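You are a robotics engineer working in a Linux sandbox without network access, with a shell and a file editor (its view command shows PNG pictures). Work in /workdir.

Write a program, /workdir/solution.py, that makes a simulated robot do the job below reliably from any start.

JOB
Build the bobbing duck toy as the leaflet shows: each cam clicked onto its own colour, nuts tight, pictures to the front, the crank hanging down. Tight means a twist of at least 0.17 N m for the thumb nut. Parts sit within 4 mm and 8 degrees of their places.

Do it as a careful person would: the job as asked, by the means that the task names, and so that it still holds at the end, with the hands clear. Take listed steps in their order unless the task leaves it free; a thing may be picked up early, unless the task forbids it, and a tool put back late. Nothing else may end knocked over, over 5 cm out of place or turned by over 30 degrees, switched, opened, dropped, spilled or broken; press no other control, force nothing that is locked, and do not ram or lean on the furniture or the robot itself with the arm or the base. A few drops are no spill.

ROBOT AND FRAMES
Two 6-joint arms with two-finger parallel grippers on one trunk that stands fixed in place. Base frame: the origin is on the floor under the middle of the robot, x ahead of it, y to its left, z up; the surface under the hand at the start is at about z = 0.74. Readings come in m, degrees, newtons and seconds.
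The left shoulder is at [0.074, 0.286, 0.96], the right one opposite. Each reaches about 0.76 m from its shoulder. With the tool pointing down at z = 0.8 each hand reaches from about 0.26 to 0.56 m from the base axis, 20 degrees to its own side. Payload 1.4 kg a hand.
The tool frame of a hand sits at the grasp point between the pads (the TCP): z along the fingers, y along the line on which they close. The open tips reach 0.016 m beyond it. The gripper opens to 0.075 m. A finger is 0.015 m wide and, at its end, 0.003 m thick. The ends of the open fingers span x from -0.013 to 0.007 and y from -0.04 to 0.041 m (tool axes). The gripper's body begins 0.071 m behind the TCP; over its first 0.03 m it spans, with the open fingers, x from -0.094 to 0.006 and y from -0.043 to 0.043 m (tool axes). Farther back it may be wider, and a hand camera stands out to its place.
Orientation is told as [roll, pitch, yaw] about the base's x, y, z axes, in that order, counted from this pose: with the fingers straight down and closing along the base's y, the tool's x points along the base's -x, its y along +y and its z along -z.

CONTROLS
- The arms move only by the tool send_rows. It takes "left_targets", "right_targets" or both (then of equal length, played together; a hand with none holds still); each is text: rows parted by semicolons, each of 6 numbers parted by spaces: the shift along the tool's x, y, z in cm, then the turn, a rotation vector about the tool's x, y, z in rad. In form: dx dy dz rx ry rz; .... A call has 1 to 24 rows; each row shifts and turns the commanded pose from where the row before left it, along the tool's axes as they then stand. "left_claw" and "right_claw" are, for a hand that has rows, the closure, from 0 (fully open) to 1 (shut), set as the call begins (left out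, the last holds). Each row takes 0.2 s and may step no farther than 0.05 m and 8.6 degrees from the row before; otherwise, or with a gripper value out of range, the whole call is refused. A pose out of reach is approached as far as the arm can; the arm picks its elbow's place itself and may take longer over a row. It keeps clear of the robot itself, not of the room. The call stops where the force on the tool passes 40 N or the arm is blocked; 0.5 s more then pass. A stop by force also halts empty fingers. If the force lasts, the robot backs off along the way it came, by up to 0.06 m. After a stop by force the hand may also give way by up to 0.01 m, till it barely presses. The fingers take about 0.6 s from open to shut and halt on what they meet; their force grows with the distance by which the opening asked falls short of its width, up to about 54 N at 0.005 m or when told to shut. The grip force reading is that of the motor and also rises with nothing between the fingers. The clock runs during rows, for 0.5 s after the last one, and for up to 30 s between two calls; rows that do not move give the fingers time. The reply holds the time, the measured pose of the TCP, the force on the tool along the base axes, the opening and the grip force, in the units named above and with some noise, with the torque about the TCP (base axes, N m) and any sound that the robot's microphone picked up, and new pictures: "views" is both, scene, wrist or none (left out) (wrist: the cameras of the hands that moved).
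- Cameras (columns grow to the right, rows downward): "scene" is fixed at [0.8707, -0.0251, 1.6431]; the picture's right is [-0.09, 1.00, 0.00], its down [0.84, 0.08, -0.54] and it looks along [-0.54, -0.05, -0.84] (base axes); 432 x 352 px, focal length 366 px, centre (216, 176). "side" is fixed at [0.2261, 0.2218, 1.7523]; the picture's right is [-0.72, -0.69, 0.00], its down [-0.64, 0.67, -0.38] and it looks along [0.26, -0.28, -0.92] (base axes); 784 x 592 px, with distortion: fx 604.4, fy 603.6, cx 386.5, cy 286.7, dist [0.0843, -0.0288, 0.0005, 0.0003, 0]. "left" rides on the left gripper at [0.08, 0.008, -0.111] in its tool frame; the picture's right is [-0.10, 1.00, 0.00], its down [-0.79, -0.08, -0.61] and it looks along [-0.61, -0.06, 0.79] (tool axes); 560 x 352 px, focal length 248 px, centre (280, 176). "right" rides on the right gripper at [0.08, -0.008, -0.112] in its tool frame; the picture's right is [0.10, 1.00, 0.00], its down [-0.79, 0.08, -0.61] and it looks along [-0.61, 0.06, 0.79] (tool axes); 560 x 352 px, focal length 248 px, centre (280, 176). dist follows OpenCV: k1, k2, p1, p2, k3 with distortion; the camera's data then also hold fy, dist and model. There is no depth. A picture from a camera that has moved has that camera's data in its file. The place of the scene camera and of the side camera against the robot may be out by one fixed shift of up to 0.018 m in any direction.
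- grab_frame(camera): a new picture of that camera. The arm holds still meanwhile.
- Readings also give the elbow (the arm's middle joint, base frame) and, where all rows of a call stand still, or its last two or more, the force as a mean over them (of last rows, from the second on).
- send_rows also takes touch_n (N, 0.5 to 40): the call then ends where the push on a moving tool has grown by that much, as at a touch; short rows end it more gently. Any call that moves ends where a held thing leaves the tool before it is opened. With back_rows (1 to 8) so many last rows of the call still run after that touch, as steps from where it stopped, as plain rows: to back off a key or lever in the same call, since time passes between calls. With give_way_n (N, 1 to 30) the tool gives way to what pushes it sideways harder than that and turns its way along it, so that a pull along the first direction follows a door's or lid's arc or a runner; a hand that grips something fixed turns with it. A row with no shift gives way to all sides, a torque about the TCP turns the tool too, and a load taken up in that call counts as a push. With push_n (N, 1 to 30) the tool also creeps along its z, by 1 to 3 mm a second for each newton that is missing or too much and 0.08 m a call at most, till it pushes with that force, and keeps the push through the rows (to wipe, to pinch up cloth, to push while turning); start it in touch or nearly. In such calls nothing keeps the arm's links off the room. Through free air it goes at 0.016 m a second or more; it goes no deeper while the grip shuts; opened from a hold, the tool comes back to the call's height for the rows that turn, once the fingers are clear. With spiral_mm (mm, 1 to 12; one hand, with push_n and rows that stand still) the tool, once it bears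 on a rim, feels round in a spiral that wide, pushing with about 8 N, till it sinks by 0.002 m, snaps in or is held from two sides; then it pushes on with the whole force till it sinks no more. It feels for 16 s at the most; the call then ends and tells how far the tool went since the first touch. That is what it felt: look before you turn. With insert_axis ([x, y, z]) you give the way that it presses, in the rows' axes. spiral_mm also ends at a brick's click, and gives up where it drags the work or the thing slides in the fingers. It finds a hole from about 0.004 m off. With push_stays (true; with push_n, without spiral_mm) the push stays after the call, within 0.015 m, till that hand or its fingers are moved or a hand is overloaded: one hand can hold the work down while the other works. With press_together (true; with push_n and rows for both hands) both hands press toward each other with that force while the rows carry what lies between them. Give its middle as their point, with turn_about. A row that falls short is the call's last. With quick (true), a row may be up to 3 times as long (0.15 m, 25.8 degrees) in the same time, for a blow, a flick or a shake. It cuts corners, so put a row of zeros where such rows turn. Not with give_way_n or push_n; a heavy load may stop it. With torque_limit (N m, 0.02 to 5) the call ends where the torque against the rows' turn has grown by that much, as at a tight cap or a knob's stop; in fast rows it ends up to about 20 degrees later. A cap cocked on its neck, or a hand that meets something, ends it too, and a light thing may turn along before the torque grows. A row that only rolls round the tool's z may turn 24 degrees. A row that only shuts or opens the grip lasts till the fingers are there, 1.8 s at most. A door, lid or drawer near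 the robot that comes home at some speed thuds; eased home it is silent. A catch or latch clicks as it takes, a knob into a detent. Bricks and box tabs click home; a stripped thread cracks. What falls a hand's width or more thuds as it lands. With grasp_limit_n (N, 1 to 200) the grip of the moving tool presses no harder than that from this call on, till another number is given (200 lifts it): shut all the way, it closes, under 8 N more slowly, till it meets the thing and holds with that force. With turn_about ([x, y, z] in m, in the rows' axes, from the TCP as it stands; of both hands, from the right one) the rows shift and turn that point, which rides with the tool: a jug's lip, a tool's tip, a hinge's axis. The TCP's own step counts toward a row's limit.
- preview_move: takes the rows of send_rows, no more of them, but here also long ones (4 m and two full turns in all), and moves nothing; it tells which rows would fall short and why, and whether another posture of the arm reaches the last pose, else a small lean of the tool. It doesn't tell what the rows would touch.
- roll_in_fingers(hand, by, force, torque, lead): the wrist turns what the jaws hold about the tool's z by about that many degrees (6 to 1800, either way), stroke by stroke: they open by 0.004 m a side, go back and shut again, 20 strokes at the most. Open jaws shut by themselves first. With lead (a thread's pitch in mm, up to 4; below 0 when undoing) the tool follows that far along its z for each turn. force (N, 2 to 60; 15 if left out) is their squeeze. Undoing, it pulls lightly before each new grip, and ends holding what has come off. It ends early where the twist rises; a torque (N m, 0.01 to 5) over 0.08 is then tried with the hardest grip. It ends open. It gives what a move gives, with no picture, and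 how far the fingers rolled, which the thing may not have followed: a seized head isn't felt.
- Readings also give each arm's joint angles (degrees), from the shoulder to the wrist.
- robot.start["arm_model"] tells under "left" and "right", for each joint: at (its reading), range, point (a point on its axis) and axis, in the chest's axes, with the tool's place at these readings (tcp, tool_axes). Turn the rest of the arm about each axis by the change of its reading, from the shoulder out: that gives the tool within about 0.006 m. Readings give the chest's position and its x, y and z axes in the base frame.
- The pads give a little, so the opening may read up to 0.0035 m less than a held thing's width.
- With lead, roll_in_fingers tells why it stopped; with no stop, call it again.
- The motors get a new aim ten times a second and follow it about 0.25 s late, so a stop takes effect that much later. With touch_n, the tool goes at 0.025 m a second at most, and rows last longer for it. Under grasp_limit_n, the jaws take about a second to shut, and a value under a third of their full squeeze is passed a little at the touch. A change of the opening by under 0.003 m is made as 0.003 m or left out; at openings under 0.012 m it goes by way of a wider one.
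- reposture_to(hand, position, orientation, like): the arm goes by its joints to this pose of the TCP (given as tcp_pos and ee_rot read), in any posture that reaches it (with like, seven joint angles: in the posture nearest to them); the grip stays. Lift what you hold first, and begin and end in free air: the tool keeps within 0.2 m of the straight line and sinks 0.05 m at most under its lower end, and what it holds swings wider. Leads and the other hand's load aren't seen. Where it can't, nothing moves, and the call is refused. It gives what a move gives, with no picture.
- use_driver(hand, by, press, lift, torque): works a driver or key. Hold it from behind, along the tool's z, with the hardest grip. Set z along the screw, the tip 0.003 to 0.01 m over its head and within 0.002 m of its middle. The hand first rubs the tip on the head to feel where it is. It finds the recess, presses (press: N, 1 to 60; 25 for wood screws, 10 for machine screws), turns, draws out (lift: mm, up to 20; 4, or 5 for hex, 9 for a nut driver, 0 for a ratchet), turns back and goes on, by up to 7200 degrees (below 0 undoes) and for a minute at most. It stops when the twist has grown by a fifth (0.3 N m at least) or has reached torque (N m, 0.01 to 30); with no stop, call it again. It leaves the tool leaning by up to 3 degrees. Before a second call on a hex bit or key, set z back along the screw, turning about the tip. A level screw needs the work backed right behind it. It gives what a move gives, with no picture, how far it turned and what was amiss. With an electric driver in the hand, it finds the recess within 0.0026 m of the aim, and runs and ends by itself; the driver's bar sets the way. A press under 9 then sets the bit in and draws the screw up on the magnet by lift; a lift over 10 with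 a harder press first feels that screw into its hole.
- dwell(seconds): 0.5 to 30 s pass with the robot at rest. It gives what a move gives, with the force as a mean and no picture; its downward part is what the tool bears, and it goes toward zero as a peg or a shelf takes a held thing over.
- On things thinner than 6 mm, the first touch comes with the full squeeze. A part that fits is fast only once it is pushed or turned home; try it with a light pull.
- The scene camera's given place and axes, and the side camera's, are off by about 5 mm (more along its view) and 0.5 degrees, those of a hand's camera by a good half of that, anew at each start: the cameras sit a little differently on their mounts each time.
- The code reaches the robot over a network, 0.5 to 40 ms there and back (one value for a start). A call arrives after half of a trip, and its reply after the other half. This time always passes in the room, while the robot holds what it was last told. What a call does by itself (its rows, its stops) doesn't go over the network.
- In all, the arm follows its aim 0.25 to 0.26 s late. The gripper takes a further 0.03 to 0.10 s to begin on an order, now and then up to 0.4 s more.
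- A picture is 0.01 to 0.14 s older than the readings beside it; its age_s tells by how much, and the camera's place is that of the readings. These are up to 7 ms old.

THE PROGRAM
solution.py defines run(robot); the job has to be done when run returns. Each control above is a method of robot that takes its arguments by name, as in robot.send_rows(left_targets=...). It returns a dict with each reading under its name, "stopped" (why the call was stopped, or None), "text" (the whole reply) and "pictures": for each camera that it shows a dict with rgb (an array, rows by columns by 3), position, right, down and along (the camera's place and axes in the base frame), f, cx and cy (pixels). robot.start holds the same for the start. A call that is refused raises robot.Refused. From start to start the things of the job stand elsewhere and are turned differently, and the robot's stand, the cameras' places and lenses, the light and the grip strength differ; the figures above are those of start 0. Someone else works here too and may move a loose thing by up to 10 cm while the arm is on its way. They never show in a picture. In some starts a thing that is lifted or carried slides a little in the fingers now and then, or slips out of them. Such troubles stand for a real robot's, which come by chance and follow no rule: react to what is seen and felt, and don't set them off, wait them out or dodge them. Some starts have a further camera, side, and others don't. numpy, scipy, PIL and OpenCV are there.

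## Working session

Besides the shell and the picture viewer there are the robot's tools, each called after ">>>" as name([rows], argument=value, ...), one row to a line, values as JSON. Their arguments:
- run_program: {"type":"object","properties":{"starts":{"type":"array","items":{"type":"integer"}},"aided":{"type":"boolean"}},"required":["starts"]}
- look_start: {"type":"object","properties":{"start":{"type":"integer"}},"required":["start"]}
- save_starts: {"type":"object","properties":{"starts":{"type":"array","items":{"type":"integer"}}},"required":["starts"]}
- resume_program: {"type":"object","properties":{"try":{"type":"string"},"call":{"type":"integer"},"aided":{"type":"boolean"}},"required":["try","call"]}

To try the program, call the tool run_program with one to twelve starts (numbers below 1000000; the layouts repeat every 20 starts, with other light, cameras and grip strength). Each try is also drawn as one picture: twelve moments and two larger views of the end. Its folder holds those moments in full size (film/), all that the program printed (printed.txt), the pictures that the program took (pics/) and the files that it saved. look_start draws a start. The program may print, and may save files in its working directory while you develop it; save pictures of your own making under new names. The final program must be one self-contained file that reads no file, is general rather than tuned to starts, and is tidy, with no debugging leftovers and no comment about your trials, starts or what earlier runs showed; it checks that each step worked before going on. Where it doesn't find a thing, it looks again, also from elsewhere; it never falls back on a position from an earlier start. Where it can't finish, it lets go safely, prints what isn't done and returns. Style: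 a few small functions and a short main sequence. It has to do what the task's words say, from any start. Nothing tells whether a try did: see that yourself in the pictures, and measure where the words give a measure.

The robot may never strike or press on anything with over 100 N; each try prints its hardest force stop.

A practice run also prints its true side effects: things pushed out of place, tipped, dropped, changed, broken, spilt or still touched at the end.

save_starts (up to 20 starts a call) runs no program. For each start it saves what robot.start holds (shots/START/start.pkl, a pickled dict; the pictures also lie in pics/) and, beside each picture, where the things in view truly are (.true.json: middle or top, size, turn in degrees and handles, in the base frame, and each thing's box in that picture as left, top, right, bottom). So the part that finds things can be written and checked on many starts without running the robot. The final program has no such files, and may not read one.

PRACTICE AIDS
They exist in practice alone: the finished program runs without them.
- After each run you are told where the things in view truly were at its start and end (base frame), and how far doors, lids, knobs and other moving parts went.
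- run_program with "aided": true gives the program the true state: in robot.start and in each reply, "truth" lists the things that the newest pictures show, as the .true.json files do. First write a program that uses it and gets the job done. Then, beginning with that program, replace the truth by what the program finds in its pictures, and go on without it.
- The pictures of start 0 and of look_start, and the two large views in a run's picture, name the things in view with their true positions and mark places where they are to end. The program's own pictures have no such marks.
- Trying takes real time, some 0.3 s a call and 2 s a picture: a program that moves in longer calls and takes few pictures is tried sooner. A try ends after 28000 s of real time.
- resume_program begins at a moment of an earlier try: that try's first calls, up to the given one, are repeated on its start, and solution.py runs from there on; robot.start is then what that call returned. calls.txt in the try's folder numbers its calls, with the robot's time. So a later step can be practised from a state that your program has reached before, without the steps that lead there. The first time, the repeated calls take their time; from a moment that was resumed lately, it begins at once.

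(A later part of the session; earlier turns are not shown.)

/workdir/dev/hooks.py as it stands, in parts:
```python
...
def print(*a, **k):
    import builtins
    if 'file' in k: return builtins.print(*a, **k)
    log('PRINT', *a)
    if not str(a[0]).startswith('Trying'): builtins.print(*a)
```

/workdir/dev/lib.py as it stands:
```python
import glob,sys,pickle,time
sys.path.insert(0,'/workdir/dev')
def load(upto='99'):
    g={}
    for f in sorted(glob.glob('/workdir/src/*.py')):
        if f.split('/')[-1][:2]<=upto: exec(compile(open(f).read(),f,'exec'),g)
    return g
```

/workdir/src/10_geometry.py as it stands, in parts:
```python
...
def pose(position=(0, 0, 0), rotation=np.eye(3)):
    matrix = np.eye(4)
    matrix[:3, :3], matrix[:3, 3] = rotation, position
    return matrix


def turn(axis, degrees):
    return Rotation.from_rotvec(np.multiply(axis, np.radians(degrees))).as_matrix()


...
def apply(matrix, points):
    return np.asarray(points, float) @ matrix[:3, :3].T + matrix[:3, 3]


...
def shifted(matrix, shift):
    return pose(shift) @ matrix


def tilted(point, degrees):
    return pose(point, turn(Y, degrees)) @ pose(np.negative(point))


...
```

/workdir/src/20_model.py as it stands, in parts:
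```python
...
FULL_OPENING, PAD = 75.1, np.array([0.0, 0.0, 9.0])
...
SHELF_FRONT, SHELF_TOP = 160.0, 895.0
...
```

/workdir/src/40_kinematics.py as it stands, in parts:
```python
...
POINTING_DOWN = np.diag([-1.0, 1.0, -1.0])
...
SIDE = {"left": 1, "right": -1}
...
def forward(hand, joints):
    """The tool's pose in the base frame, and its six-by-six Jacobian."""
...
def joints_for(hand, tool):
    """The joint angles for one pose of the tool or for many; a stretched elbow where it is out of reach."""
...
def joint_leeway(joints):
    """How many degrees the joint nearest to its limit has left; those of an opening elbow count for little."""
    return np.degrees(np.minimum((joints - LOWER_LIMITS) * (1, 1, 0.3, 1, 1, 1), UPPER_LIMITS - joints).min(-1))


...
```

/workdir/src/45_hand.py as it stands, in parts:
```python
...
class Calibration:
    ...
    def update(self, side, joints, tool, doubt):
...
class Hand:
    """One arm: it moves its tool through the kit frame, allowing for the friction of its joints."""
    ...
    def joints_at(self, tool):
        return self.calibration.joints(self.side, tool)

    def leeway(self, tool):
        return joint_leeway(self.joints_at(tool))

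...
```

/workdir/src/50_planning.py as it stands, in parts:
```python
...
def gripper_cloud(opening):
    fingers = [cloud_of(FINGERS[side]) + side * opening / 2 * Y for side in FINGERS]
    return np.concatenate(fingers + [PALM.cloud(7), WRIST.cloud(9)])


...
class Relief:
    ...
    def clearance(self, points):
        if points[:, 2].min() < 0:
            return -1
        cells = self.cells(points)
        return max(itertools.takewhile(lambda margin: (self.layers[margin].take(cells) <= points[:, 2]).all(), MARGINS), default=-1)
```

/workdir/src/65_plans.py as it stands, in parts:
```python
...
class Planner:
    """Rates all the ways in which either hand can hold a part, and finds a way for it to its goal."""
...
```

```bash
cd /workdir && awk -F'[][ ]' '$2>=222' runs/035_start1/log.txt | grep -v "  fit" | cut -c1-170 | head -130
```

```text
[222 380] LOOK 42 l (0.1 -0.1 -0.2 | 0.0 -0.1 -0.0) 0.96/587 0.97/38 0.96/97  
[222 380] DONE pond deck (-0.4 0.0 -0.4 | 0.2 0.5 -0.0)
[222 380] CHECKPOINT carry left nut call 222
[222 380] take left nut right w25 lean 0 leeway 24
[226 399] LOOK 43 r (4.3 -0.5 0.9 | 0.9 -0.9 -0.2) 1.00/728 0.98/108 1.00/73 base(-0.5 -0.8 -0.0 | 0.0 -0.0 -0.1) 
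[229 402] LOOK 44 r (-0.2 0.1 0.4 | 0.1 -0.1 0.0) 0.96/712 0.98/86 1.00/32  
[233 407] take -> width 23.4/23.4 grasp off (-0.2 0.0 0.7 | -0.0 0.1 0.0)
[233 407] put left nut -> mat (-90.0 -165.0 0.0 | 0.0 0.0 0.0)
[235 410] LOOK 45 r (-0.6 -0.4 -0.2 | -0.1 0.0 -0.0) 0.99/679 0.98/86 0.99/207  
[237 412] LOOK 46 r (0.0 -0.0 0.2 | 0.0 -0.0 -0.0) 0.98/698 0.97/90 1.00/219  
[238 414] slide_in [0. 0.] from (-0.4 -0.2 1.8 | -0.0 0.1 -0.2)
[239 415]    press 4 ((0, 0, 0),) (-0.4 -0.2 1.8 | -0.0 0.1 -0.2) -> (-0.1 -0.8 0.8 | -0.2 0.1 -0.2) [-0.9, -0.9, 4.7]
[239 415] slide_in -> True (-0.1 -0.8 0.8 | -0.2 0.1 -0.2)
[243 420] LOOK 47 r (-0.4 0.4 -0.3 | 0.0 0.0 0.1) 0.99/646 0.99/82 0.98/178  
[243 420] NOT HOME left nut (-105.2 -244.2 -102.7 | 0.0 0.2 -0.1)
[243 420] CHECKPOINT carry left nut call 243
[243 420] take left nut left w25 lean 0 leeway 9
[248 438] LOOK 48 l (1.2 2.3 -2.0 | 0.2 0.2 -0.0) 0.96/817 0.00/0 1.00/126  
[248 438]    search left nut none 1.7s
[248 438] TROUBLE the left nut is not where it was
[248 438] PRINT Trying again: the left nut is not where it was.
[248 438] CHECKPOINT carry left nut call 248
[252 455] LOOK 49 r (-1.2 3.1 -0.3 | -0.1 0.2 0.0) 0.97/799 0.96/70 0.99/322  
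[252 455]    search left nut (-89.0 -165.0 -0.0 | 0.0 -0.0 22.0) 1.4s
[252 455] take left nut left w25 lean 0 leeway 7
[257 471] LOOK 50 l (0.1 0.3 0.2 | 0.1 -0.1 0.0) 0.97/842 0.00/0 1.00/48  
[259 474] LOOK 51 l (0.8 0.4 -0.0 | 0.0 0.0 -0.0) 0.97/791 0.00/0 1.00/63  
[265 480] take -> width 23.4/23.4 grasp off (0.6 -0.0 0.7 | -0.0 -0.0 0.0)
[265 480] put left nut -> base (16.0 80.0 110.0 | -0.0 -0.0 -150.0)
[268 490] LOOK 52 l (0.5 -3.0 3.3 | -0.5 -0.3 0.1) 0.93/716 0.97/288 1.00/87 base(-0.0 0.6 0.0 | 0.0 0.0 0.0) 
[271 493] LOOK 53 l (0.2 -0.3 0.6 | -0.0 -0.0 -0.0) 0.94/689 0.97/318 1.00/90  
[273 494] slide_in [0. 0.] from (0.3 -0.8 10.8 | -0.1 -0.0 0.0)
[276 498]    press 4 ((0, 0, 0),) (-0.0 0.2 -1.7 | -0.1 -0.1 -0.0) -> (0.1 0.1 -2.1 | -0.0 -0.1 0.0) [-0.2, 0.5, 4.1]
[276 498] slide_in -> True (0.1 0.1 -2.1 | -0.0 -0.1 0.0)
[277 503] roll -> 95 True twist 0.10
[278 507] roll -> 95 True twist 0.06
[278 507] stroke -> 190 height 6.0 twist 0.06
[281 513] roll -> -210 True twist 0.01
[282 514] LOOK 54 l (0.1 0.2 -0.9 | -0.1 0.2 -0.0) 0.96/720 0.92/190 1.00/101  
[284 520] roll -> 105 True twist 0.10
[285 525] roll -> 105 True twist 0.08
[285 525] stroke -> 210 height 5.5 twist 0.08
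[288 530] roll -> -210 True twist -0.03
[289 531] LOOK 55 l (0.1 0.0 0.2 | 0.0 0.0 0.1) 0.96/705 0.94/194 0.99/98  
[292 540] roll -> 105 True twist 0.08
[293 545] roll -> 105 True twist 0.00
[293 545] stroke -> 210 height 4.9 twist 0.00
[296 550] roll -> -210 True twist -0.04
[297 551] LOOK 56 l (0.1 -0.1 0.1 | -0.1 0.0 -0.0) 0.94/695 0.92/192 0.98/53  
[299 558] roll -> 105 True twist 0.09
[300 563] roll -> 110 True twist 0.10
[300 563] stroke -> 210 height 4.3 twist 0.10
[303 569] roll -> -240 True twist -0.04
[304 570] LOOK 57 l (0.3 1.3 -0.2 | -0.1 -0.1 0.1) 0.97/617 0.94/157 1.00/70  
[306 580] roll -> 120 True twist 0.08
[307 588] roll -> 120 True twist 0.06
[307 588] stroke -> 240 height 3.7 twist 0.06
[310 593] roll -> -210 True twist -0.05
[311 594] LOOK 58 l (-0.3 -1.2 0.2 | 0.1 0.0 -0.2) 0.94/720 0.92/192 1.00/102  
[313 601] roll -> 105 True twist 0.07
[314 606] roll -> 105 True twist 0.08
[314 606] stroke -> 210 height 3.1 twist 0.08
[317 611] roll -> -210 True twist -0.09
[318 612] LOOK 59 l (-0.1 -0.0 -0.2 | 0.0 0.0 0.0) 0.96/713 0.93/189 1.00/101  
[320 620] roll -> 105 True twist 0.11
[321 625] roll -> 105 True twist 0.09
[321 625] stroke -> 210 height 2.5 twist 0.09
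[324 631] roll -> -210 True twist -0.06
[325 632] LOOK 60 l (0.1 -0.3 0.2 | -0.0 -0.0 -0.0) 0.96/697 0.93/191 1.00/103  
[328 640] roll -> 105 True twist 0.08
[329 645] roll -> 110 True twist 0.14
[329 645] stroke -> 210 height 1.9 twist 0.14
[332 651] roll -> -240 True twist -0.06
[333 652] LOOK 61 l (0.4 2.0 -0.2 | -0.0 -0.0 0.2) 0.97/607 0.92/157 1.00/73  
[335 658] STOPPED send_rows stopped in row 16 (left hand): the torque grew by the amount asked; the commanded pose is now the measured one
[336 659] roll -> 120 False twist -0.06
[337 660] roll -> 5 True twist 0.00
[338 661] roll -> 5 True twist 0.05
[339 667] roll -> 75 True twist 0.12
[340 670] roll -> 80 True twist 0.02
[340 670] stroke -> 240 height 1.3 twist 0.02
[343 676] roll -> -240 True twist -0.06
[344 677] LOOK 62 l (-0.1 -0.0 0.1 | -0.1 -0.0 -0.0) 0.97/622 0.92/155 1.00/68  
[347 684] STOPPED send_rows stopped in row 14 (left hand): the torque grew by the amount asked; the commanded pose is now the measured one
[348 684] roll -> 120 False twist -0.10
[349 686] roll -> 5 True twist 0.05
[350 687] roll -> 5 True twist 0.04
[351 691] roll -> 82 True twist 0.09
[352 695] roll -> 85 True twist 0.16
[352 695] stroke -> 240 height 0.6 twist 0.16
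[355 701] roll -> -240 True twist -0.07
[356 702] LOOK 63 l (0.1 -0.2 -0.1 | 0.0 -0.0 -0.0) 0.98/611 0.90/152 1.00/74 base(-0.3 -0.6 0.0 | 0.0 -0.0 0.1) 
[358 712] roll -> 120 True twist 0.52
[359 713] roll -> 5 True twist 0.50
[359 713] stroke -> None height 0.0 twist 0.50
[363 717] LOOK 64 BAD
[363 717] TROUBLE the left camera does not make out the kit
[363 717] PRINT Trying again: the left camera does not make out the kit.
[363 717] CHECKPOINT carry left nut call 363
[363 717] take left nut left w25 lean 0 leeway 14
[366 727] LOOK 65 BAD
[366 727] TROUBLE the left camera does not make out the kit
[366 727] PRINT Trying again: the left camera does not make out the kit.
[366 727] CHECKPOINT carry left nut call 366
[366 727] take left nut left w25 lean 0 leeway 14
[369 736] LOOK 66 BAD
[369 736] TROUBLE the left camera does not make out the kit
[369 736] PRINT Trying again: the left camera does not make out the kit.
[369 736] CHECKPOINT carry left nut call 369
[369 736] take left nut left w25 lean 0 leeway 14
[372 745] LOOK 67 BAD
[372 745] TROUBLE the left camera does not make out the kit
[372 745] PRINT Trying again: the left camera does not make out the kit.
[372 745] CHECKPOINT carry left nut call 372
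[372 745] take left nut left w25 lean 0 leeway 14
[375 754] LOOK 68 BAD
[375 754] TROUBLE the left camera does not make out the kit
[375 754] PRINT Trying again: the left camera does not make out the kit.
[375 754] CHECKPOINT carry left nut call 375
[375 754] take left nut left w25 lean 0 leeway 14
[378 763] LOOK 69 BAD
[378 763] TROUBLE the left camera does not make out the kit
[378 763] PRINT Trying again: the left camera does not make out the kit.
[378 763] CHECKPOINT carry left nut call 378
[378 763] take left nut left w25 lean 0 leeway 14
[381 772] LOOK 70 BAD
[381 772] TROUBLE the left camera does not make out the kit
[381 772] PRINT Trying again: the left camera does not make out the kit.
[381 772] CHECKPOINT carry left nut call 381
[381 772] take left nut left w25 lean 0 leeway 14
```

```bash
cd /workdir && cat > dev/t13.py <<'EOF'
from lib import *
G=load('69'); globals().update(G)
for xc,yc in ((409,-60),(409,40),(359,90),(359,-110),(459,-60),(459,-10),(475,-70)):
    for sy in (80,-80):
        s=''
        for side in SIDE:
          s+=' '+side[0]
          for lean in (-10,0,10,15,20,25,30):
            angs=np.arange(-270,270,5)
            ok=[joint_leeway(joints_for(side,pose((xc+16,yc+sy,749+104+3+10),turn(Z,a)@turn(Y,-lean)@POINTING_DOWN)@pose(-PAD)))>1 for a in angs]
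            s+=' %3d'%(5*max(len(r) for r in ''.join('#' if o else '.' for o in ok).split('.')))
        print('%4d %4d %3d'%(xc,yc,sy),s)
EOF
cd dev && python3 t13.py; python3 - <<'EOF'
import pickle
s=pickle.load(open('/workdir/shots/0/start.pkl','rb'))
for j in s['arm_model']['left']['joints'] if 'joints' in s['arm_model']['left'] else s['arm_model']['left']: print(j)
EOF
cat lk.py | head -60
```

```text
 409  -60  80  l  55  95 230 230 220 210 200 r  40  45 230 215 200 190 185
 409  -60 -80  l   0   0   0   0   0   0  75 r 245 240 230 225 220 215 210
 409   40  80  l 100 240 230 225 220 215 210 r   0   0   0   0   0  65 100
 409   40 -80  l  30  30 200 180 180 180 175 r  65 235 230 225 225 215 205
 359   90  80  l 250 240 230 230 220 210 210 r   0   0   0   0   0  30  85
 359   90 -80  l  80 240 230 230 220 220 210 r  65 235 230 225 225 215 210
 359 -110  80  l  60 240 230 225 220 215 205 r  90 240 230 225 220 215 210
 359 -110 -80  l   0   0   0   0   0   0  50 r 250 245 230 225 220 215 205
 459  -60  80  l  30  25   0 170 175 175 175 r  10   0   0   0 110 130 140
 459  -60 -80  l   0   0   0   0   0   0   0 r  65 240 230 225 220 215 210
 459  -10  80  l  50  65 230 225 210 200 190 r   0   0   0   0   0  70 100
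 459  -10 -80  l   0   0   0   0   0   0  80 r  55  85 230 225 220 210 200
 475  -70  80  l  20   0   0  55 125 145 150 r  10   0   0   0  90 125 135
 475  -70 -80  l   0   0   0   0   0   0   0 r  60 235 230 225 220 215 205
at
range
point
axis
slides
tcp
tool_axes
"""lk.py RUN N [x0 y0 x1 y1 scale] : zoom of a look with the fitted model's edge points"""
from lib import *; from view import *; import glob
G=load(); globals().update(G)
np.set_printoptions(precision=2,suppress=True,linewidth=200)
def rdir(run):
    r,_,s=str(run).partition(':'); return sorted(glob.glob('/workdir/runs/%03d_start%s'%(int(r),s or '*')))[0]
def rd(run,n): return pickle.load(open(rdir(run)+'/look/%03d.pkl'%n,'rb'))
def world(d,key='after'):
    base=Body('base',base_shape()); B={p.name:p for p in kit_parts(base)}
    B['mat']=Body('mat',Shape().box(np.mean(MAT_X),0,np.ptp(MAT_X),np.ptp(MAT_Y),-3,0,'mat')); B['racks']=Body('racks',racks_shape()); B['base']=base
    for k,b in B.items(): b.pose=d[key].get(k)
    B={k:b for k,b in B.items() if b.pose is not None}
    ph=Photo(dict(rgb=d['rgb'],f=d.get('f',248.),cx=280,cy=176),d['camera_after' if key=='after' else 'camera']); tool=ph.pose@inverse(d['mount'])
    B['palm']=Body('palm',PALM,tool)
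    for s,sh in FINGERS.items(): B['finger %d'%s]=Body('finger %d'%s,sh,tool@pose(s*d['width']/2*Y))
    return ph,B
def show(ph,B,box,s,names=None,gamma=1,dots=True):
    im=zoom(ph.rgb,*box,s,0,gamma)
    if dots:
        D=Drawing(ph,list(B.values()))
        for k,b in B.items():
            if names and k not in names or k in('mat','palm'): continue
            e=Edges(D,b,3,2.5)
            if len(e.points):
                for p,ok in zip(e.pixels,e.found()): cv2.circle(im,tuple(int(v) for v in np.round(((p+.5-box[:2])*s-.5)*8)),8,(255,0,255) if ok else (0,0,255),-1,cv2.LINE_AA,3)
    return im
def box_of(ph,body,pad=12):
    p=ph.project(apply(body.pose,body.shape.corners)); lo=np.maximum(p.min(0)-pad,0); hi=np.minimum(p.max(0)+pad,(560,352)); return tuple(int(v) for v in (*lo,*hi))
if __name__=='__main__':
    ims=[]
    for a in sys.argv[2].split(','):
        d=rd(sys.argv[1],int(a)); ph,B=world(d)
        if len(sys.argv)>5: box=tuple(map(int,sys.argv[3:7])); s=float(sys.argv[7])
        else: box=box_of(ph,B[sys.argv[3] if len(sys.argv)>3 else d['subjects'][0][0]],16); s=min(500/(box[2]-box[0]),500/(box[3]-box[1]))
        ims+=[show(ph,B,box,s)] if ',' in sys.argv[2] else [show(ph,B,box,s,dots=False),show(ph,B,box,s)]
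    cv2.imwrite('/workdir/tmp/a.png',grid(ims,min(len(ims),3)))
```

```bash
cd /workdir && cat >> dev/lib.py <<'EOF'
def bench_at(G,run,call):
    """the bench of a checkpoint, with no robot"""
    r,_,s=str(run).partition(':'); d=sorted(glob.glob('/workdir/runs/%03d_start%s'%(int(r),s or '*')))[0]
    state=pickle.load(open('%s/ck/%d.pkl'%(d,call),'rb')); Hand=G['Hand']; init=Hand.__init__
    Hand.__init__=lambda self,robot,side,calibration: setattr(self,'calibration',calibration)
    b=G['Bench'](None); Hand.__init__=init
    b.calibration.__dict__.update(state['cal']); named={x.name:x for x in [b.base]+b.parts}
    for name,v in state['bodies'].items():
        if name in named: named[name].__dict__.update(v)
    for h,v in zip(b.hands,state['hands']): h.__dict__.update(v); h.held=named.get(h.held)
    return b,named
EOF
cd dev && cat > t14.py <<'EOF'
from lib import *
G=load('69'); globals().update(G)
np.set_printoptions(precision=1,suppress=True,linewidth=200)
b,B=bench_at(G,'35:7',181); p=B['pond deck']
print(b.calibration.kit[:3,3],{k:np.degrees(v) for k,v in b.calibration.offsets.items()},[np.degrees(h.sag) for h in b.hands])
P=Planner(b,p)
for sk in (0,5,10,15,20):
  for i,g in enumerate(P.grasps):
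    t=p.pose@tilted(10*Z,sk)@g
    if t[2,2]>-.8: continue
    for h in b.hands:
        lw=min(h.leeway(t),h.leeway(shifted(t,25*Z)))
        if lw>-6 and i<36*4 and abs(t[1,2])<.4 and P.costs[i]==0:
            pts=gripper_cloud(72); q=apply(forward(h.side,h.joints_at(t)+h.sag)[0],pts); low=q[q[:,2]<SHELF_TOP+3]
            print(sk,i,h.side,'lw %.1f'%lw,np.degrees(h.joints_at(t)),'clr',P.surroundings.clearance(apply(t,pts)),'minx %.1f'%low[:,0].min())
EOF
python3 t14.py; python3 lk.py 35:1 48 0 0 560 352 1
```

```text
[ 351.1 -112.4  750.6] {'left': array([-0.7,  1.3, -1.5,  2.6,  1.4, -1.9]), 'right': array([ 0.5,  0.1,  0.2,  2.1, -1.7,  2.3])} [array([ 0. , -0.1,  0.2, -0.1, -0. , -0. ]), array([ 0. , -0.1,  0.1, -0.4, -0.1, -0.1])]
0 0 left lw 9.3 [-70.5  57.5  66.7  53.4  -1.4 -17. ] clr -1 minx 157.2
0 1 left lw 0.9 [-71.5  72.3  39.9  75.    1.6 -15.6] clr -1 minx 157.7
0 34 left lw 19.2 [-67.7  40.3  99.4  19.2  -8.7 -18.5] clr -1 minx 156.5
0 35 left lw 14.7 [-69.2  47.6  84.7  35.9  -4.9 -17.9] clr -1 minx 156.8
0 72 right lw 29.0 [ 55.6  22.  132.1  23.6   1.7  31.7] clr -1 minx 157.5
0 73 right lw 26.4 [ 58.7  29.6 123.1  33.6  -3.5  28.2] clr -1 minx 156.9
0 74 right lw 23.7 [ 61.2  37.9 113.6  43.9  -7.7  24.6] clr -1 minx 156.3
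0 106 right lw 23.5 [ 46.8  10.4 148.5   3.8  15.1  38.7] clr -1 minx 158.7
0 107 right lw 31.4 [ 51.6  15.4 140.6  13.7   7.8  35.2] clr -1 minx 158.1
5 0 left lw 8.1 [-68.8  59.5  62.8  57.   -6.1 -18.7] clr -1 minx 163.4
5 1 left lw -2.0 [-70.   76.4  31.8  80.5  -2.8 -18. ] clr -1 minx 164.0
5 34 left lw 18.4 [-65.8  41.8  96.6  22.6 -13.7 -19. ] clr -1 minx 162.2
5 35 left lw 13.8 [-67.4  49.4  81.5  39.3  -9.8 -19.1] clr -1 minx 162.9
5 72 right lw 28.0 [ 53.   24.1 128.8  27.7   5.7  34.3] clr -1 minx 164.0
5 73 right lw 25.5 [ 56.4  31.4 120.2  37.2   0.3  31.1] clr -1 minx 163.2
5 74 right lw 22.9 [ 59.2  39.4 111.1  46.9  -4.2  27.9] clr -1 minx 162.3
5 106 right lw 27.2 [ 44.1  13.  144.8   8.9  19.2  40.6] clr -1 minx 165.0
5 107 right lw 30.4 [ 48.9  17.8 137.1  18.3  11.9  37.5] clr -1 minx 164.6
10 0 left lw 6.7 [-67.1  62.1  58.3  61.1 -10.7 -20.6] clr -1 minx 169.4
10 2 right lw -4.4 [  24.9   17.2  152.1    8.4   23.9 -119.4] clr -1 minx 168.3
10 34 left lw 17.4 [-63.9  43.6  93.5  26.1 -18.6 -19.6] clr -1 minx 167.8
10 35 left lw 12.7 [-65.6  51.5  77.9  43.  -14.5 -20.4] clr -1 minx 168.8
10 72 right lw 27.0 [ 50.7  26.6 125.4  31.9   9.4  37. ] clr -1 minx 170.0
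10 73 right lw 24.6 [ 54.3  33.6 117.   41.    3.9  34.1] clr -1 minx 169.2
10 74 right lw 22.1 [ 57.3  41.3 108.3  50.2  -0.9  31.2] clr -1 minx 168.0
10 106 right lw 31.2 [ 41.6  16.1 140.8  14.1  23.   42.6] clr -1 minx 170.6
10 107 right lw 29.3 [ 46.5  20.7 133.4  23.   15.7  39.8] clr -1 minx 170.5
15 0 left lw 5.0 [-65.5  65.3  52.8  65.7 -15.1 -22.6] clr -1 minx 175.9
15 2 right lw -2.7 [  23.4   20.5  147.8   14.6   25.9 -117.7] clr -1 minx 172.4
15 34 left lw 16.4 [-62.1  45.8  90.1  29.8 -23.3 -20.3] clr -1 minx 173.7
15 35 left lw 11.5 [-63.9  54.   73.9  46.9 -19.2 -21.8] clr -1 minx 175.0
15 72 right lw 25.9 [ 48.5  29.5 121.7  36.4  12.9  39.7] clr -1 minx 176.4
15 73 right lw 23.6 [ 52.3  36.1 113.7  45.    7.3  37.1] clr -1 minx 175.5
15 74 right lw 21.2 [ 55.5  43.5 105.2  53.8   2.2  34.5] clr -1 minx 172.1
15 106 right lw 30.3 [ 39.4  19.5 136.7  19.5  26.4  44.8] clr -1 minx 176.6
15 107 right lw 28.2 [ 44.2  23.9 129.4  27.9  19.3  42.3] clr -1 minx 176.7
20 0 left lw 2.9 [-64.   69.3  45.9  71.2 -19.5 -24.8] clr -1 minx 179.6
20 1 right lw -5.1 [  27.7   23.4  138.3   29.    19.8 -120.1] clr -1 minx 182.1
20 2 right lw -1.0 [  22.1   24.1  143.5   20.7   27.7 -116. ] clr -1 minx 176.8
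20 34 left lw 15.3 [-60.4  48.3  86.3  33.7 -28.  -21.2] clr -1 minx 178.6
20 35 left lw 10.1 [-62.2  56.9  69.3  51.3 -23.7 -23.4] clr -1 minx 179.0
20 72 right lw 24.8 [ 46.5  32.7 117.9  41.   16.1  42.5] clr -1 minx 181.1
20 73 right lw 22.6 [ 50.4  39.  110.1  49.2  10.4  40.2] clr -1 minx 180.1
20 74 right lw 20.3 [ 53.9  46.  102.   57.5   5.2  37.8] clr -1 minx 176.5
20 106 right lw 29.1 [ 37.4  23.2 132.4  24.9  29.5  47. ] clr -1 minx 182.8
20 107 right lw 27.0 [ 42.2  27.4 125.3  32.9  22.5  44.8] clr -1 minx 182.0
```

View /workdir/tmp/a.png

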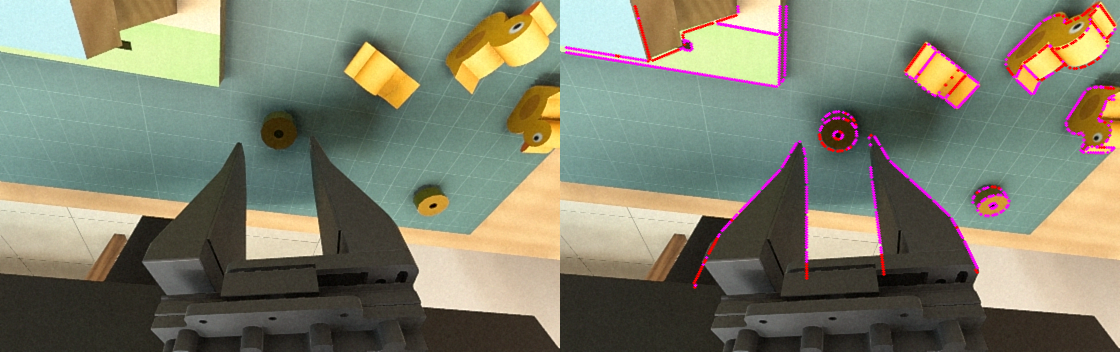

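```bash
cd /workdir; grep -l preview exp/*.py; awk -F'[][ ]' '$2==248' runs/035_start1/log.txt | cut -c1-150; awk -F'[][ ]' '$2>=470' runs/035_start0/log.txt | grep -v "roll ->" | cut -c1-170 | head -70
```

```text
exp/e6.py
exp/e8.py
[248 438] LOOK 48 l (1.2 2.3 -2.0 | 0.2 0.2 -0.0) 0.96/817 0.00/0 1.00/126  
[248 438]    fit left nut ok 0.86/64 (1.0 -0.5 -0.0 | -0.0 -0.0 -0.0) s1
[248 438]    fit left nut ok 0.84/64 (0.5 -0.7 -1.5 | -0.5 -1.5 0.1) s1
[248 438]    search left nut none 1.7s
[248 438] TROUBLE the left nut is not where it was
[248 438] PRINT Trying again: the left nut is not where it was.
[248 438] CHECKPOINT carry left nut call 248
[472 698] stroke -> 30 height 4.2 twist 0.06
[476 702] LOOK 73 r (-0.3 0.5 -0.0 | 0.0 -0.0 0.1) 0.96/740 0.98/241 0.98/258 base(0.3 0.5 -0.0 | -0.0 -0.0 -0.1) 
[480 708] stroke -> 30 height 4.1 twist 0.12
[484 712] LOOK 74 r (0.5 -0.6 -0.0 | -0.0 0.0 -0.1) 0.97/730 0.98/241 0.97/256  
[490 719] TROUBLE the left nut does not get tight
[490 719] PRINT Trying again: the left nut does not get tight.
[490 719] CHECKPOINT carry left nut call 490
[490 719] take left nut left w25 lean 0 leeway 9
[496 736] LOOK 75 l (-1.0 -0.8 -1.6 | -0.2 0.1 0.1) 0.95/884 0.94/247 0.94/170 base(0.5 0.1 0.0 | 0.0 0.0 0.0) 
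[496 736]    fit left nut ok 0.90/66 (1.1 0.2 -0.0 | 0.0 -0.0 -0.0) s1
[499 740] LOOK 76 l (-0.1 -0.3 0.1 | -0.1 -0.1 -0.1) 0.96/891 0.96/269 0.98/189  
[499 740]    fit left nut ok 0.86/74 (-0.2 0.0 -0.0 | 0.0 -0.0 0.0) s0
[505 747] take -> width 23.2/23.2 grasp off (-1.2 -0.0 0.1 | 0.0 -0.2 -0.0)
[505 747] put left nut -> base (16.0 80.0 110.0 | 0.0 0.0 0.0)
[507 749] LOOK 77 l (0.1 0.5 -0.6 | 0.0 0.1 0.1) 0.95/871 0.99/241 0.86/187 base(-4.5 12.9 0.6 | -0.1 -0.4 2.2) 
[507 749]    fit left nut ok 0.75/50 (-0.1 -0.2 -0.1 | 0.5 -0.5 -0.0) s1
[510 753] LOOK 78 l (0.5 0.4 0.3 | -0.0 -0.1 0.1) 0.98/840 0.99/238 0.94/202 base(-2.6 2.6 -0.0 | 0.0 0.0 1.3) 
[510 753]    fit left nut ok 0.87/48 (-0.1 -0.3 -0.1 | 0.5 -0.5 -0.0) s1
[516 758] slide_in [0. 0.] from (-3.0 0.7 2.8 | 0.5 1.0 -0.3)
[518 760]    press 4 ((0, 0, 0),) (-3.7 2.9 -1.3 | 0.4 0.4 0.2) -> (-4.9 3.3 -2.7 | 0.3 0.6 0.4) [2.6, -2.1, 0.7]
[518 760] slide_in -> True (-4.9 3.3 -2.7 | 0.3 0.6 0.4)
[519 761] STOPPED send_rows stopped in row 4 (left hand): the torque grew by the amount asked; the commanded pose is now the measured one
[523 766] stroke -> 20 height 6.0 twist 0.07
[527 773] LOOK 79 l (0.8 0.2 1.3 | -0.4 -0.0 -0.1) 0.97/745 0.98/238 0.99/91 base(-3.9 2.6 -0.0 | -0.0 0.0 1.3) 
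[531 780] TROUBLE the left nut slipped out of the fingers
[531 780] PRINT Trying again: the left nut slipped out of the fingers.
[531 780] CHECKPOINT carry left nut call 531
[533 784] LOOK 80 l (0.0 0.5 -0.7 | 0.0 0.1 0.1) 0.95/522 0.99/419 0.90/72 base(1.0 1.2 -0.0 | 0.0 0.0 -0.1) 
[533 784]    search left nut none 0.5s
[535 790] LOOK 81 l (0.2 -0.3 1.2 | -0.1 -0.1 -0.1) 0.96/698 0.99/252 0.85/53 base(0.1 -1.0 0.0 | -0.0 0.0 0.1) 
[535 790]    search left nut none 0.4s
[538 799] LOOK 82 l (-2.3 -1.2 -1.7 | 0.6 0.1 -0.1) 0.98/737 0.93/41 0.92/75  
[538 799]    search left nut none 0.5s
[542 809] LOOK 83 r (3.7 2.6 2.9 | 1.0 -0.3 0.3) 0.95/768 0.87/61 1.00/202 base(-0.5 -1.3 -0.0 | 0.0 0.0 -0.0) 
[542 809]    search left nut none 1.7s
[544 814] LOOK 84 r (0.2 1.1 -0.0 | -0.0 0.0 0.2) 0.97/705 1.00/91 1.00/157  
[544 814]    search left nut none 0.6s
[546 818] LOOK 85 r (-0.0 -2.4 -0.3 | -0.4 0.0 -0.2) 0.98/927 0.95/44 0.98/293 base(-0.2 0.6 -0.0 | 0.0 -0.0 0.0) 
[546 818]    search left nut (-16.9 79.4 117.0 | -0.0 0.0 0.3) 1.3s
[546 818] take left nut left w25 lean 0 leeway 11
[550 831] LOOK 86 l (1.5 0.5 1.4 | -0.4 -0.2 0.0) 0.96/732 0.99/252 0.97/147 base(0.5 0.8 -0.0 | -0.0 0.0 0.1) 
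[550 831]    fit left nut NO 0.10/63 (0.0 0.0 0.0 | 0.0 0.0 0.0) s0
[550 831]    fit left nut ok 0.80/55 (11.6 15.5 -1.2 | -5.0 2.5 2.2) s4
[553 835] LOOK 87 l (0.9 0.9 0.1 | -0.0 0.0 0.1) 0.96/774 0.99/273 1.00/104  
[553 835]    fit left nut NO 0.58/72 (0.0 0.0 0.0 | 0.0 0.0 0.0) s0
[553 835]    fit left nut ok 0.70/71 (1.6 0.4 -1.9 | -3.0 -0.5 3.4) s1
[559 842] TROUBLE the left nut was missed
[559 842] PRINT Trying again: the left nut was missed.
[559 842] CHECKPOINT carry left nut call 559
[559 842] take left nut left w25 lean 8 leeway 10
[562 848] LOOK 88 l (-0.7 -0.9 -0.2 | -0.0 0.1 -0.1) 0.95/569 0.99/491 0.99/203 base(3.9 -1.8 0.0 | 0.0 0.0 -1.5) 
[562 848]    fit left nut ok 0.69/62 (4.3 -0.1 -0.0 | -0.0 0.0 -0.9) s3
[565 852] LOOK 89 l (0.2 0.1 0.4 | -0.0 -0.1 -0.1) 0.98/493 0.98/500 0.97/200  
[565 852]    fit left nut ok 0.62/72 (0.1 -0.3 -0.0 | -0.0 0.1 -0.8) s0
[568 856] take -> width 23.5/23.2 grasp off (-0.1 0.0 -0.8 | -0.0 -0.2 -0.0)
[568 856] put left nut -> base (16.0 80.0 110.0 | -0.0 -0.0 -150.0)
[571 864] LOOK 90 l (-1.1 -0.1 -0.9 | 0.4 -0.0 0.1) 0.98/889 0.99/234 0.92/183 base(-9.1 4.5 1.4 | 0.5 -0.5 -4.8) 
[571 864]    fit left nut NO 0.54/47 (0.0 0.0 0.0 | 0.0 0.0 0.0) s0
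[571 864]    fit left nut ok 0.80/45 (-1.3 -1.6 -4.0 | 3.8 -3.4 -0.2) s2
[571 864] TROUBLE the left nut has slid in the fingers
[571 864] PRINT Trying again: the left nut has slid in the fingers.
[571 864] CHECKPOINT carry left nut call 571
[571 864] TROUBLE no way was found to carry the left nut
[571 864] PRINT Trying again: no way was found to carry the left nut.
[571 864] CHECKPOINT carry left nut call 571
[571 864] TROUBLE no way was found to carry the left nut
[571 864] PRINT Trying again: no way was found to carry the left nut.
[571 864] CHECKPOINT carry left nut call 571
[571 864] TROUBLE no way was found to carry the left nut
[571 864] PRINT Trying again: no way was found to carry the left nut.
```

```bash
cd /workdir && cat exp/e8.py; ls runs; grep -l "preview\|short" runs/*/log.txt | head; for r in $(grep -l "preview\|short" runs/*/log.txt | head -3); do echo $r; grep -i "preview\|short" $r | cut -c1-300 | head -8; done
```

```text
import re
def experiment(robot):
    cmd={}
    for h in SIDE:
        p=(300,420*SIDE[h],990); cmd[h]=pose(p,turn(Y,-10)@POINTING_DOWN)
        robot.reposture_to(hand=h,position=list(np.array(p)/1000),orientation=[0,-10,0])
    h='right'
    for op in (75,64,10):
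        robot.send_rows(right_targets='0 0 0 0 0 0;0 0 0 0 0 0;0 0 0 0 0 0',right_claw=1-op/75.1)
        for y,z,yaw,lean in ((-60,768,90,0),(-110,768,90,0),(-60,800,90,0),(-60,840,90,0),(-60,768,90,20),(-60,768,90,-20),(-60,768,0,0),(-300,768,90,0),(-300,768,-90,0),(-300,768,0,0)):
            Ts=[pose((x,y,z),turn(Z,yaw)@turn(Y,lean)@POINTING_DOWN) for x in np.arange(250,154,-4)+(50 if yaw==0 else 0)]
            r=robot.preview_move(**{h+'_targets':rows_text(cmd[h],Ts)[0]}); m=re.search(r'\(row (\d+): ([^;]*); short by ([\d.]+) m',r['text'])
            log(op,(y,z,yaw,lean),m and (Ts[int(m.group(1))-1][0,3],m.group(2),m.group(3)))
002_start0
003_start0
004_start0
005_start0
006_start0
007_start0
008_start1
009_start0
010_start0
011_start0
012_start0
013_start0
014_start0
015_start0
016_start0
017_start0
018_start0
019_start0
020_start0
021_start0
022_start12
022_start15
022_start18
022_start3
022_start8
023_start4
024_start4
025_start0
026_start0
027_start0
028_start0
029_start0
030_start0
031_start0
032_start0
033_start0
034_start0
035_start0
035_start1
035_start10
035_start7
runs/019_start0/log.txt
runs/029_start0/log.txt
runs/019_start0/log.txt
[2 1] (15, 10, 140, 10, 0, 0) 2 range(140, 176, 3) right hand would fall short: row 4, 5, 6, 7, 8, 9, 10, 11, 12 (row 4: the arm would meet the robot's body; short by 0.008 m and 1.0 degrees; no clear posture reaches the last pose from here)
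[3 1] (15, 10, 140, 40, 0, 0) 2 range(140, 176, 3) right hand would fall short: row 2, 3, 4, 5, 6, 7, 8, 9, 10, 11, 12 (row 2: the arm would meet the robot's body; short by 0.006 m and 1.0 degrees; no clear posture reaches the last pose from here)
[4 1] (15, -5, 140, -20, 0, 0) 2 range(140, 176, 3) right hand would fall short: row 10, 11, 12 (row 10: the arm would meet the robot's body; short by 0.026 m and 3.0 degrees; no clear posture reaches the last pose from here; it does with the tool turned by [-8.0, 29.0, 0.0] degrees about the base a
[5 1] (15, 20, 140, 40, 0, 90) 2 range(140, 176, 3) right hand would fall short: row 2, 3, 4, 5, 6, 7, 8, 9, 10, 11, 12 (row 2: the arm would meet the robot's body; short by 0.014 m and 2.0 degrees; no clear posture reaches the last pose from here)
[6 1] (15, 30, 100, -40, 0, 0) 3 range(-40, -100, -5) right hand would fall short: row 11, 12 (row 11: joint 4 at its end (1 is at the shoulder); short by 0.006 m and 2.0 degrees; no clear posture reaches the last pose from here; it does with the tool turned by [6.0, 12.0, -6.0] degrees about the ba
[7 1] (15, 30, 80, 70, 0, 0) 3 range(70, 100, 2) right hand would fall short: row 11, 12, 13, 14, 15 (row 11: joint 4 at its end (1 is at the shoulder); short by 0.008 m and 2.0 degrees; no clear posture reaches the last pose from here; it does with the tool turned by [4.0, -14.0, 0.0] degrees about
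[8 1] (15, 30, 90, 50, 0, 90) 5 range(90, 130, 3) right hand would fall short: row 12, 13, 14 (row 12: joint 6 at its end (1 is at the shoulder); short by 0.003 m and 5.0 degrees; no clear posture reaches the last pose from here; it does with the tool turned by [-29.0, -5.0, -5.0] degrees about the 
[9 1] (15, 30, 90, 50, 0, -90) 5 range(-90, -130, -3) right hand would fall short: row 12, 13, 14 (row 12: joint 6 at its end (1 is at the shoulder); short by 0.003 m and 5.0 degrees; no clear posture reaches the last pose from here; it does with the tool turned by [28.0, 11.0, 5.0] degrees about th
runs/029_start0/log.txt
[200 362] SHORT ['right hand out of reach, approached as far as the arm can: row 6 (row 6: joint 4 at its end (1 is at the shoulder); short by 0.007 m and 4.0 degrees)']
[202 363] SHORT ['right hand out of reach, approached as far as the arm can: row 1 (row 1: joint 4 at its end (1 is at the shoulder); short by 0.003 m and 2.0 degrees)']
[204 365] SHORT ['right hand out of reach, approached as far as the arm can: row 1 (row 1: joint 4 at its end (1 is at the shoulder); short by 0.005 m and 3.0 degrees)']
[206 366] SHORT ['right hand out of reach, approached as far as the arm can: row 1 (row 1: joint 4 at its end (1 is at the shoulder); short by 0.013 m and 6.0 degrees)']
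[208 368] SHORT ['right hand out of reach, approached as far as the arm can: row 1 (row 1: joint 4 at its end (1 is at the shoulder); short by 0.012 m and 6.0 degrees)']
[210 369] SHORT ['right hand out of reach, approached as far as the arm can: row 1 (row 1: joint 4 at its end (1 is at the shoulder); short by 0.012 m and 5.0 degrees)']
[212 371] SHORT ['right hand out of reach, approached as far as the arm can: row 1 (row 1: joint 4 at its end (1 is at the shoulder); short by 0.01 m and 5.0 degrees)']
```

View /workdir/runs/035_start7/film.png

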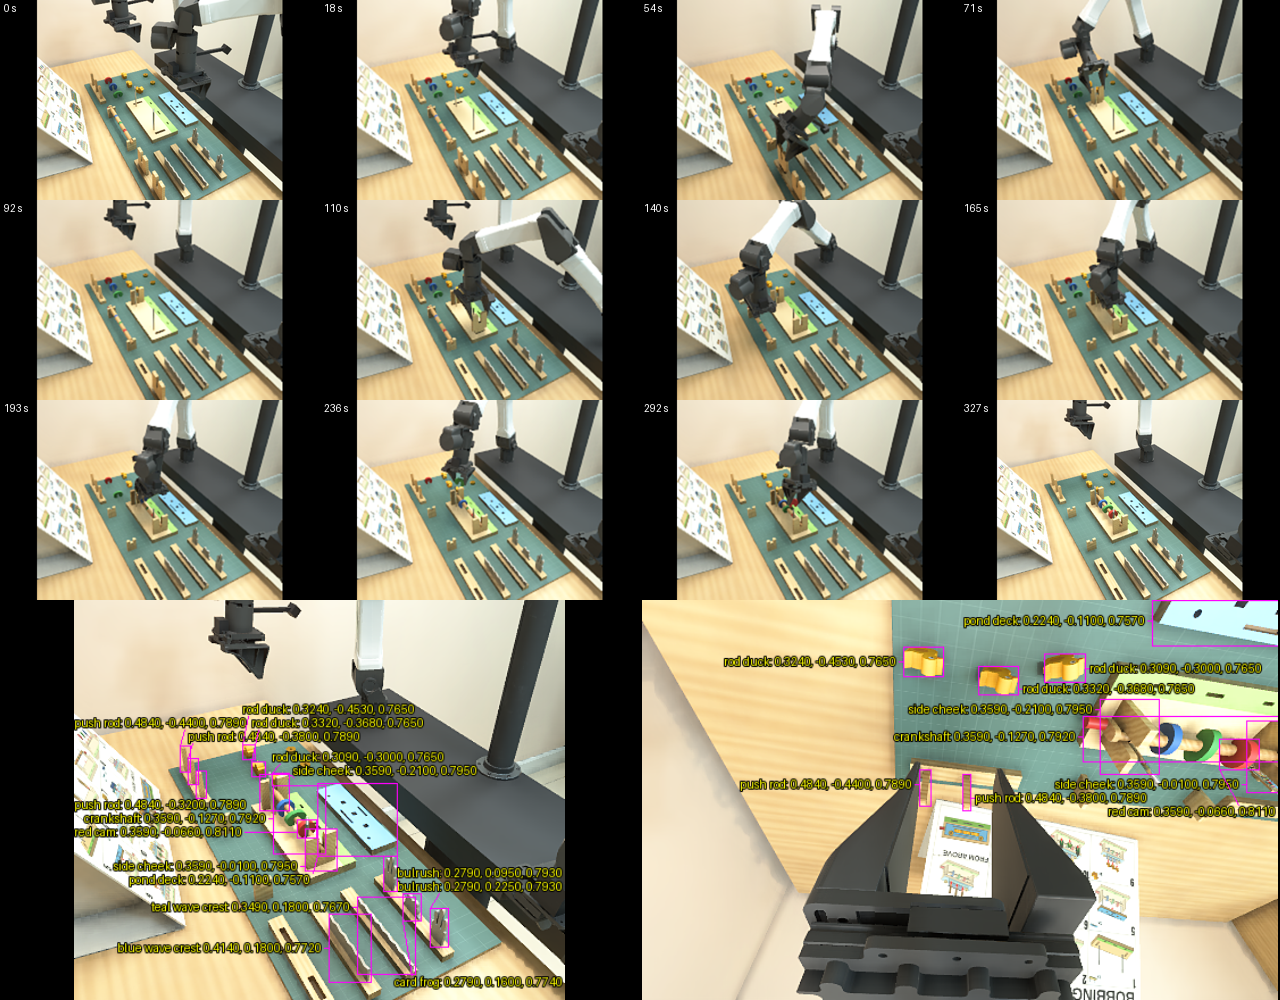

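```bash
cd /workdir && for r in 026 027 028 030; do echo $r; head -c 300 runs/${r}_start0/log.txt; done; grep -h "meet the" runs/02[0-9]_start0/log.txt runs/030*/log.txt | cut -c1-120 | head -32
```

```text
026
[109 198] LOOK 27 r (-1.5 -2.9 -2.7 | -1.2 -0.0 -0.0) 1.00/383 0.98/121 0.99/186 base(0.3 0.7 0.0 | 0.0 0.0 -0.0) 
[109 198]    fit red cam ok 0.90/66 (0.1 0.0 0.3 | -0.2 0.0 0.0) s1
[109 198]    fit crank shaft ok 0.88/131 (-0.2 -0.6 -0.0 | 0.0 1.3 0.0) s1
[112 202] LOOK 28 r (0.3 -0.4 0.3 | -0.1 -027
[109 198] LOOK 27 r (-1.6 -2.7 -2.8 | -1.2 -0.0 0.1) 1.00/392 0.98/121 0.99/189 base(0.2 0.7 0.0 | 0.0 0.0 -0.1) 
[109 198]    fit red cam ok 0.86/66 (0.1 0.0 0.3 | -0.2 -0.0 0.0) s1
[109 198]    shaft (-1.1 -0.5 53.7 | -0.1 3.5 -0.1)
[112 202] LOOK 28 r (0.3 -0.5 0.5 | -0.1 -0.1 -0.1) 1.00/410 0.97028
[109 198] LOOK 27 r (-1.4 -3.1 -2.8 | -1.2 -0.0 -0.0) 0.99/396 0.97/116 0.99/187 base(0.2 0.6 0.0 | 0.0 0.0 -0.1) 
[109 198]    fit red cam ok 0.89/66 (0.1 0.0 0.3 | -0.2 -0.0 0.0) s1
[109 198]    turn -2.8
[109 198]    fit crank shaft ok 0.86/127 (-0.2 -0.5 -0.0 | -0.0 0.3 -0.0) s1
[112 202] LOOK 2030
[265 0] take right nut right w25 lean 0 leeway 30
[268 425] LOOK 55 r (0.9 -1.6 -0.0 | 0.1 -0.4 -0.1) 0.98/784 0.81/72 1.00/81  
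[268 425]    fit right nut ok 0.93/65 (0.1 -0.3 -0.0 | 0.0 0.0 0.2) s0
[271 428] LOOK 56 r (0.1 0.1 -0.0 | 0.1 -0.0 0.1) 0.96/773 0.81/80 0.95/43  
[271 428]    fit right 
```

```bash
cd /workdir && grep -l "meet the" runs/*/log.txt; grep -h "meet the" $(grep -l "meet the" runs/*/log.txt | grep -v 019) | cut -c1-120 | head -32
```

```text
runs/019_start0/log.txt
runs/024_start4/log.txt
[4 4] 75 (-60, 768, 90, 0) (np.float64(222.0), "the arm would meet the robot's body", '0.006')
[5 4] 75 (-110, 768, 90, 0) (np.float64(222.0), "the arm would meet the robot's body", '0.006')
[6 4] 75 (-60, 800, 90, 0) (np.float64(222.0), "the arm would meet the robot's body", '0.006')
[7 4] 75 (-60, 840, 90, 0) (np.float64(206.0), "the arm would meet the robot's body", '0.006')
[8 4] 75 (-60, 768, 90, 20) (np.float64(222.0), "the arm would meet the robot's body", '0.006')
[9 4] 75 (-60, 768, 90, -20) (np.float64(222.0), "the arm would meet the robot's body", '0.006')
[11 4] 75 (-300, 768, 90, 0) (np.float64(222.0), "the arm would meet the robot's body", '0.006')
[12 4] 75 (-300, 768, -90, 0) (np.float64(222.0), "the arm would meet the robot's body", '0.005')
[15 5] 64 (-60, 768, 90, 0) (np.float64(218.0), "the arm would meet the robot's body", '0.004')
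[16 5] 64 (-110, 768, 90, 0) (np.float64(218.0), "the arm would meet the robot's body", '0.004')
[17 5] 64 (-60, 800, 90, 0) (np.float64(218.0), "the arm would meet the robot's body", '0.004')
[18 5] 64 (-60, 840, 90, 0) (np.float64(202.0), "the arm would meet the robot's body", '0.004')
[19 5] 64 (-60, 768, 90, 20) (np.float64(218.0), "the arm would meet the robot's body", '0.004')
[20 5] 64 (-60, 768, 90, -20) (np.float64(218.0), "the arm would meet the robot's body", '0.005')
[22 5] 64 (-300, 768, 90, 0) (np.float64(218.0), "the arm would meet the robot's body", '0.004')
[23 5] 64 (-300, 768, -90, 0) (np.float64(218.0), "the arm would meet the robot's body", '0.004')
[26 7] 10 (-60, 768, 90, 0) (np.float64(202.0), "the arm would meet the robot's body", '0.005')
[27 7] 10 (-110, 768, 90, 0) (np.float64(202.0), "the arm would meet the robot's body", '0.005')
[28 7] 10 (-60, 800, 90, 0) (np.float64(190.0), "the arm would meet the robot's body", '0.005')
[29 7] 10 (-60, 840, 90, 0) (np.float64(174.0), "the arm would meet the robot's body", '0.005')
[30 7] 10 (-60, 768, 90, 20) (np.float64(202.0), "the arm would meet the robot's body", '0.005')
[31 7] 10 (-60, 768, 90, -20) (np.float64(198.0), "the arm would meet the robot's body", '0.003')
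[33 7] 10 (-300, 768, 90, 0) (np.float64(202.0), "the arm would meet the robot's body", '0.005')
[34 7] 10 (-300, 768, -90, 0) (np.float64(202.0), "the arm would meet the robot's body", '0.005')
```

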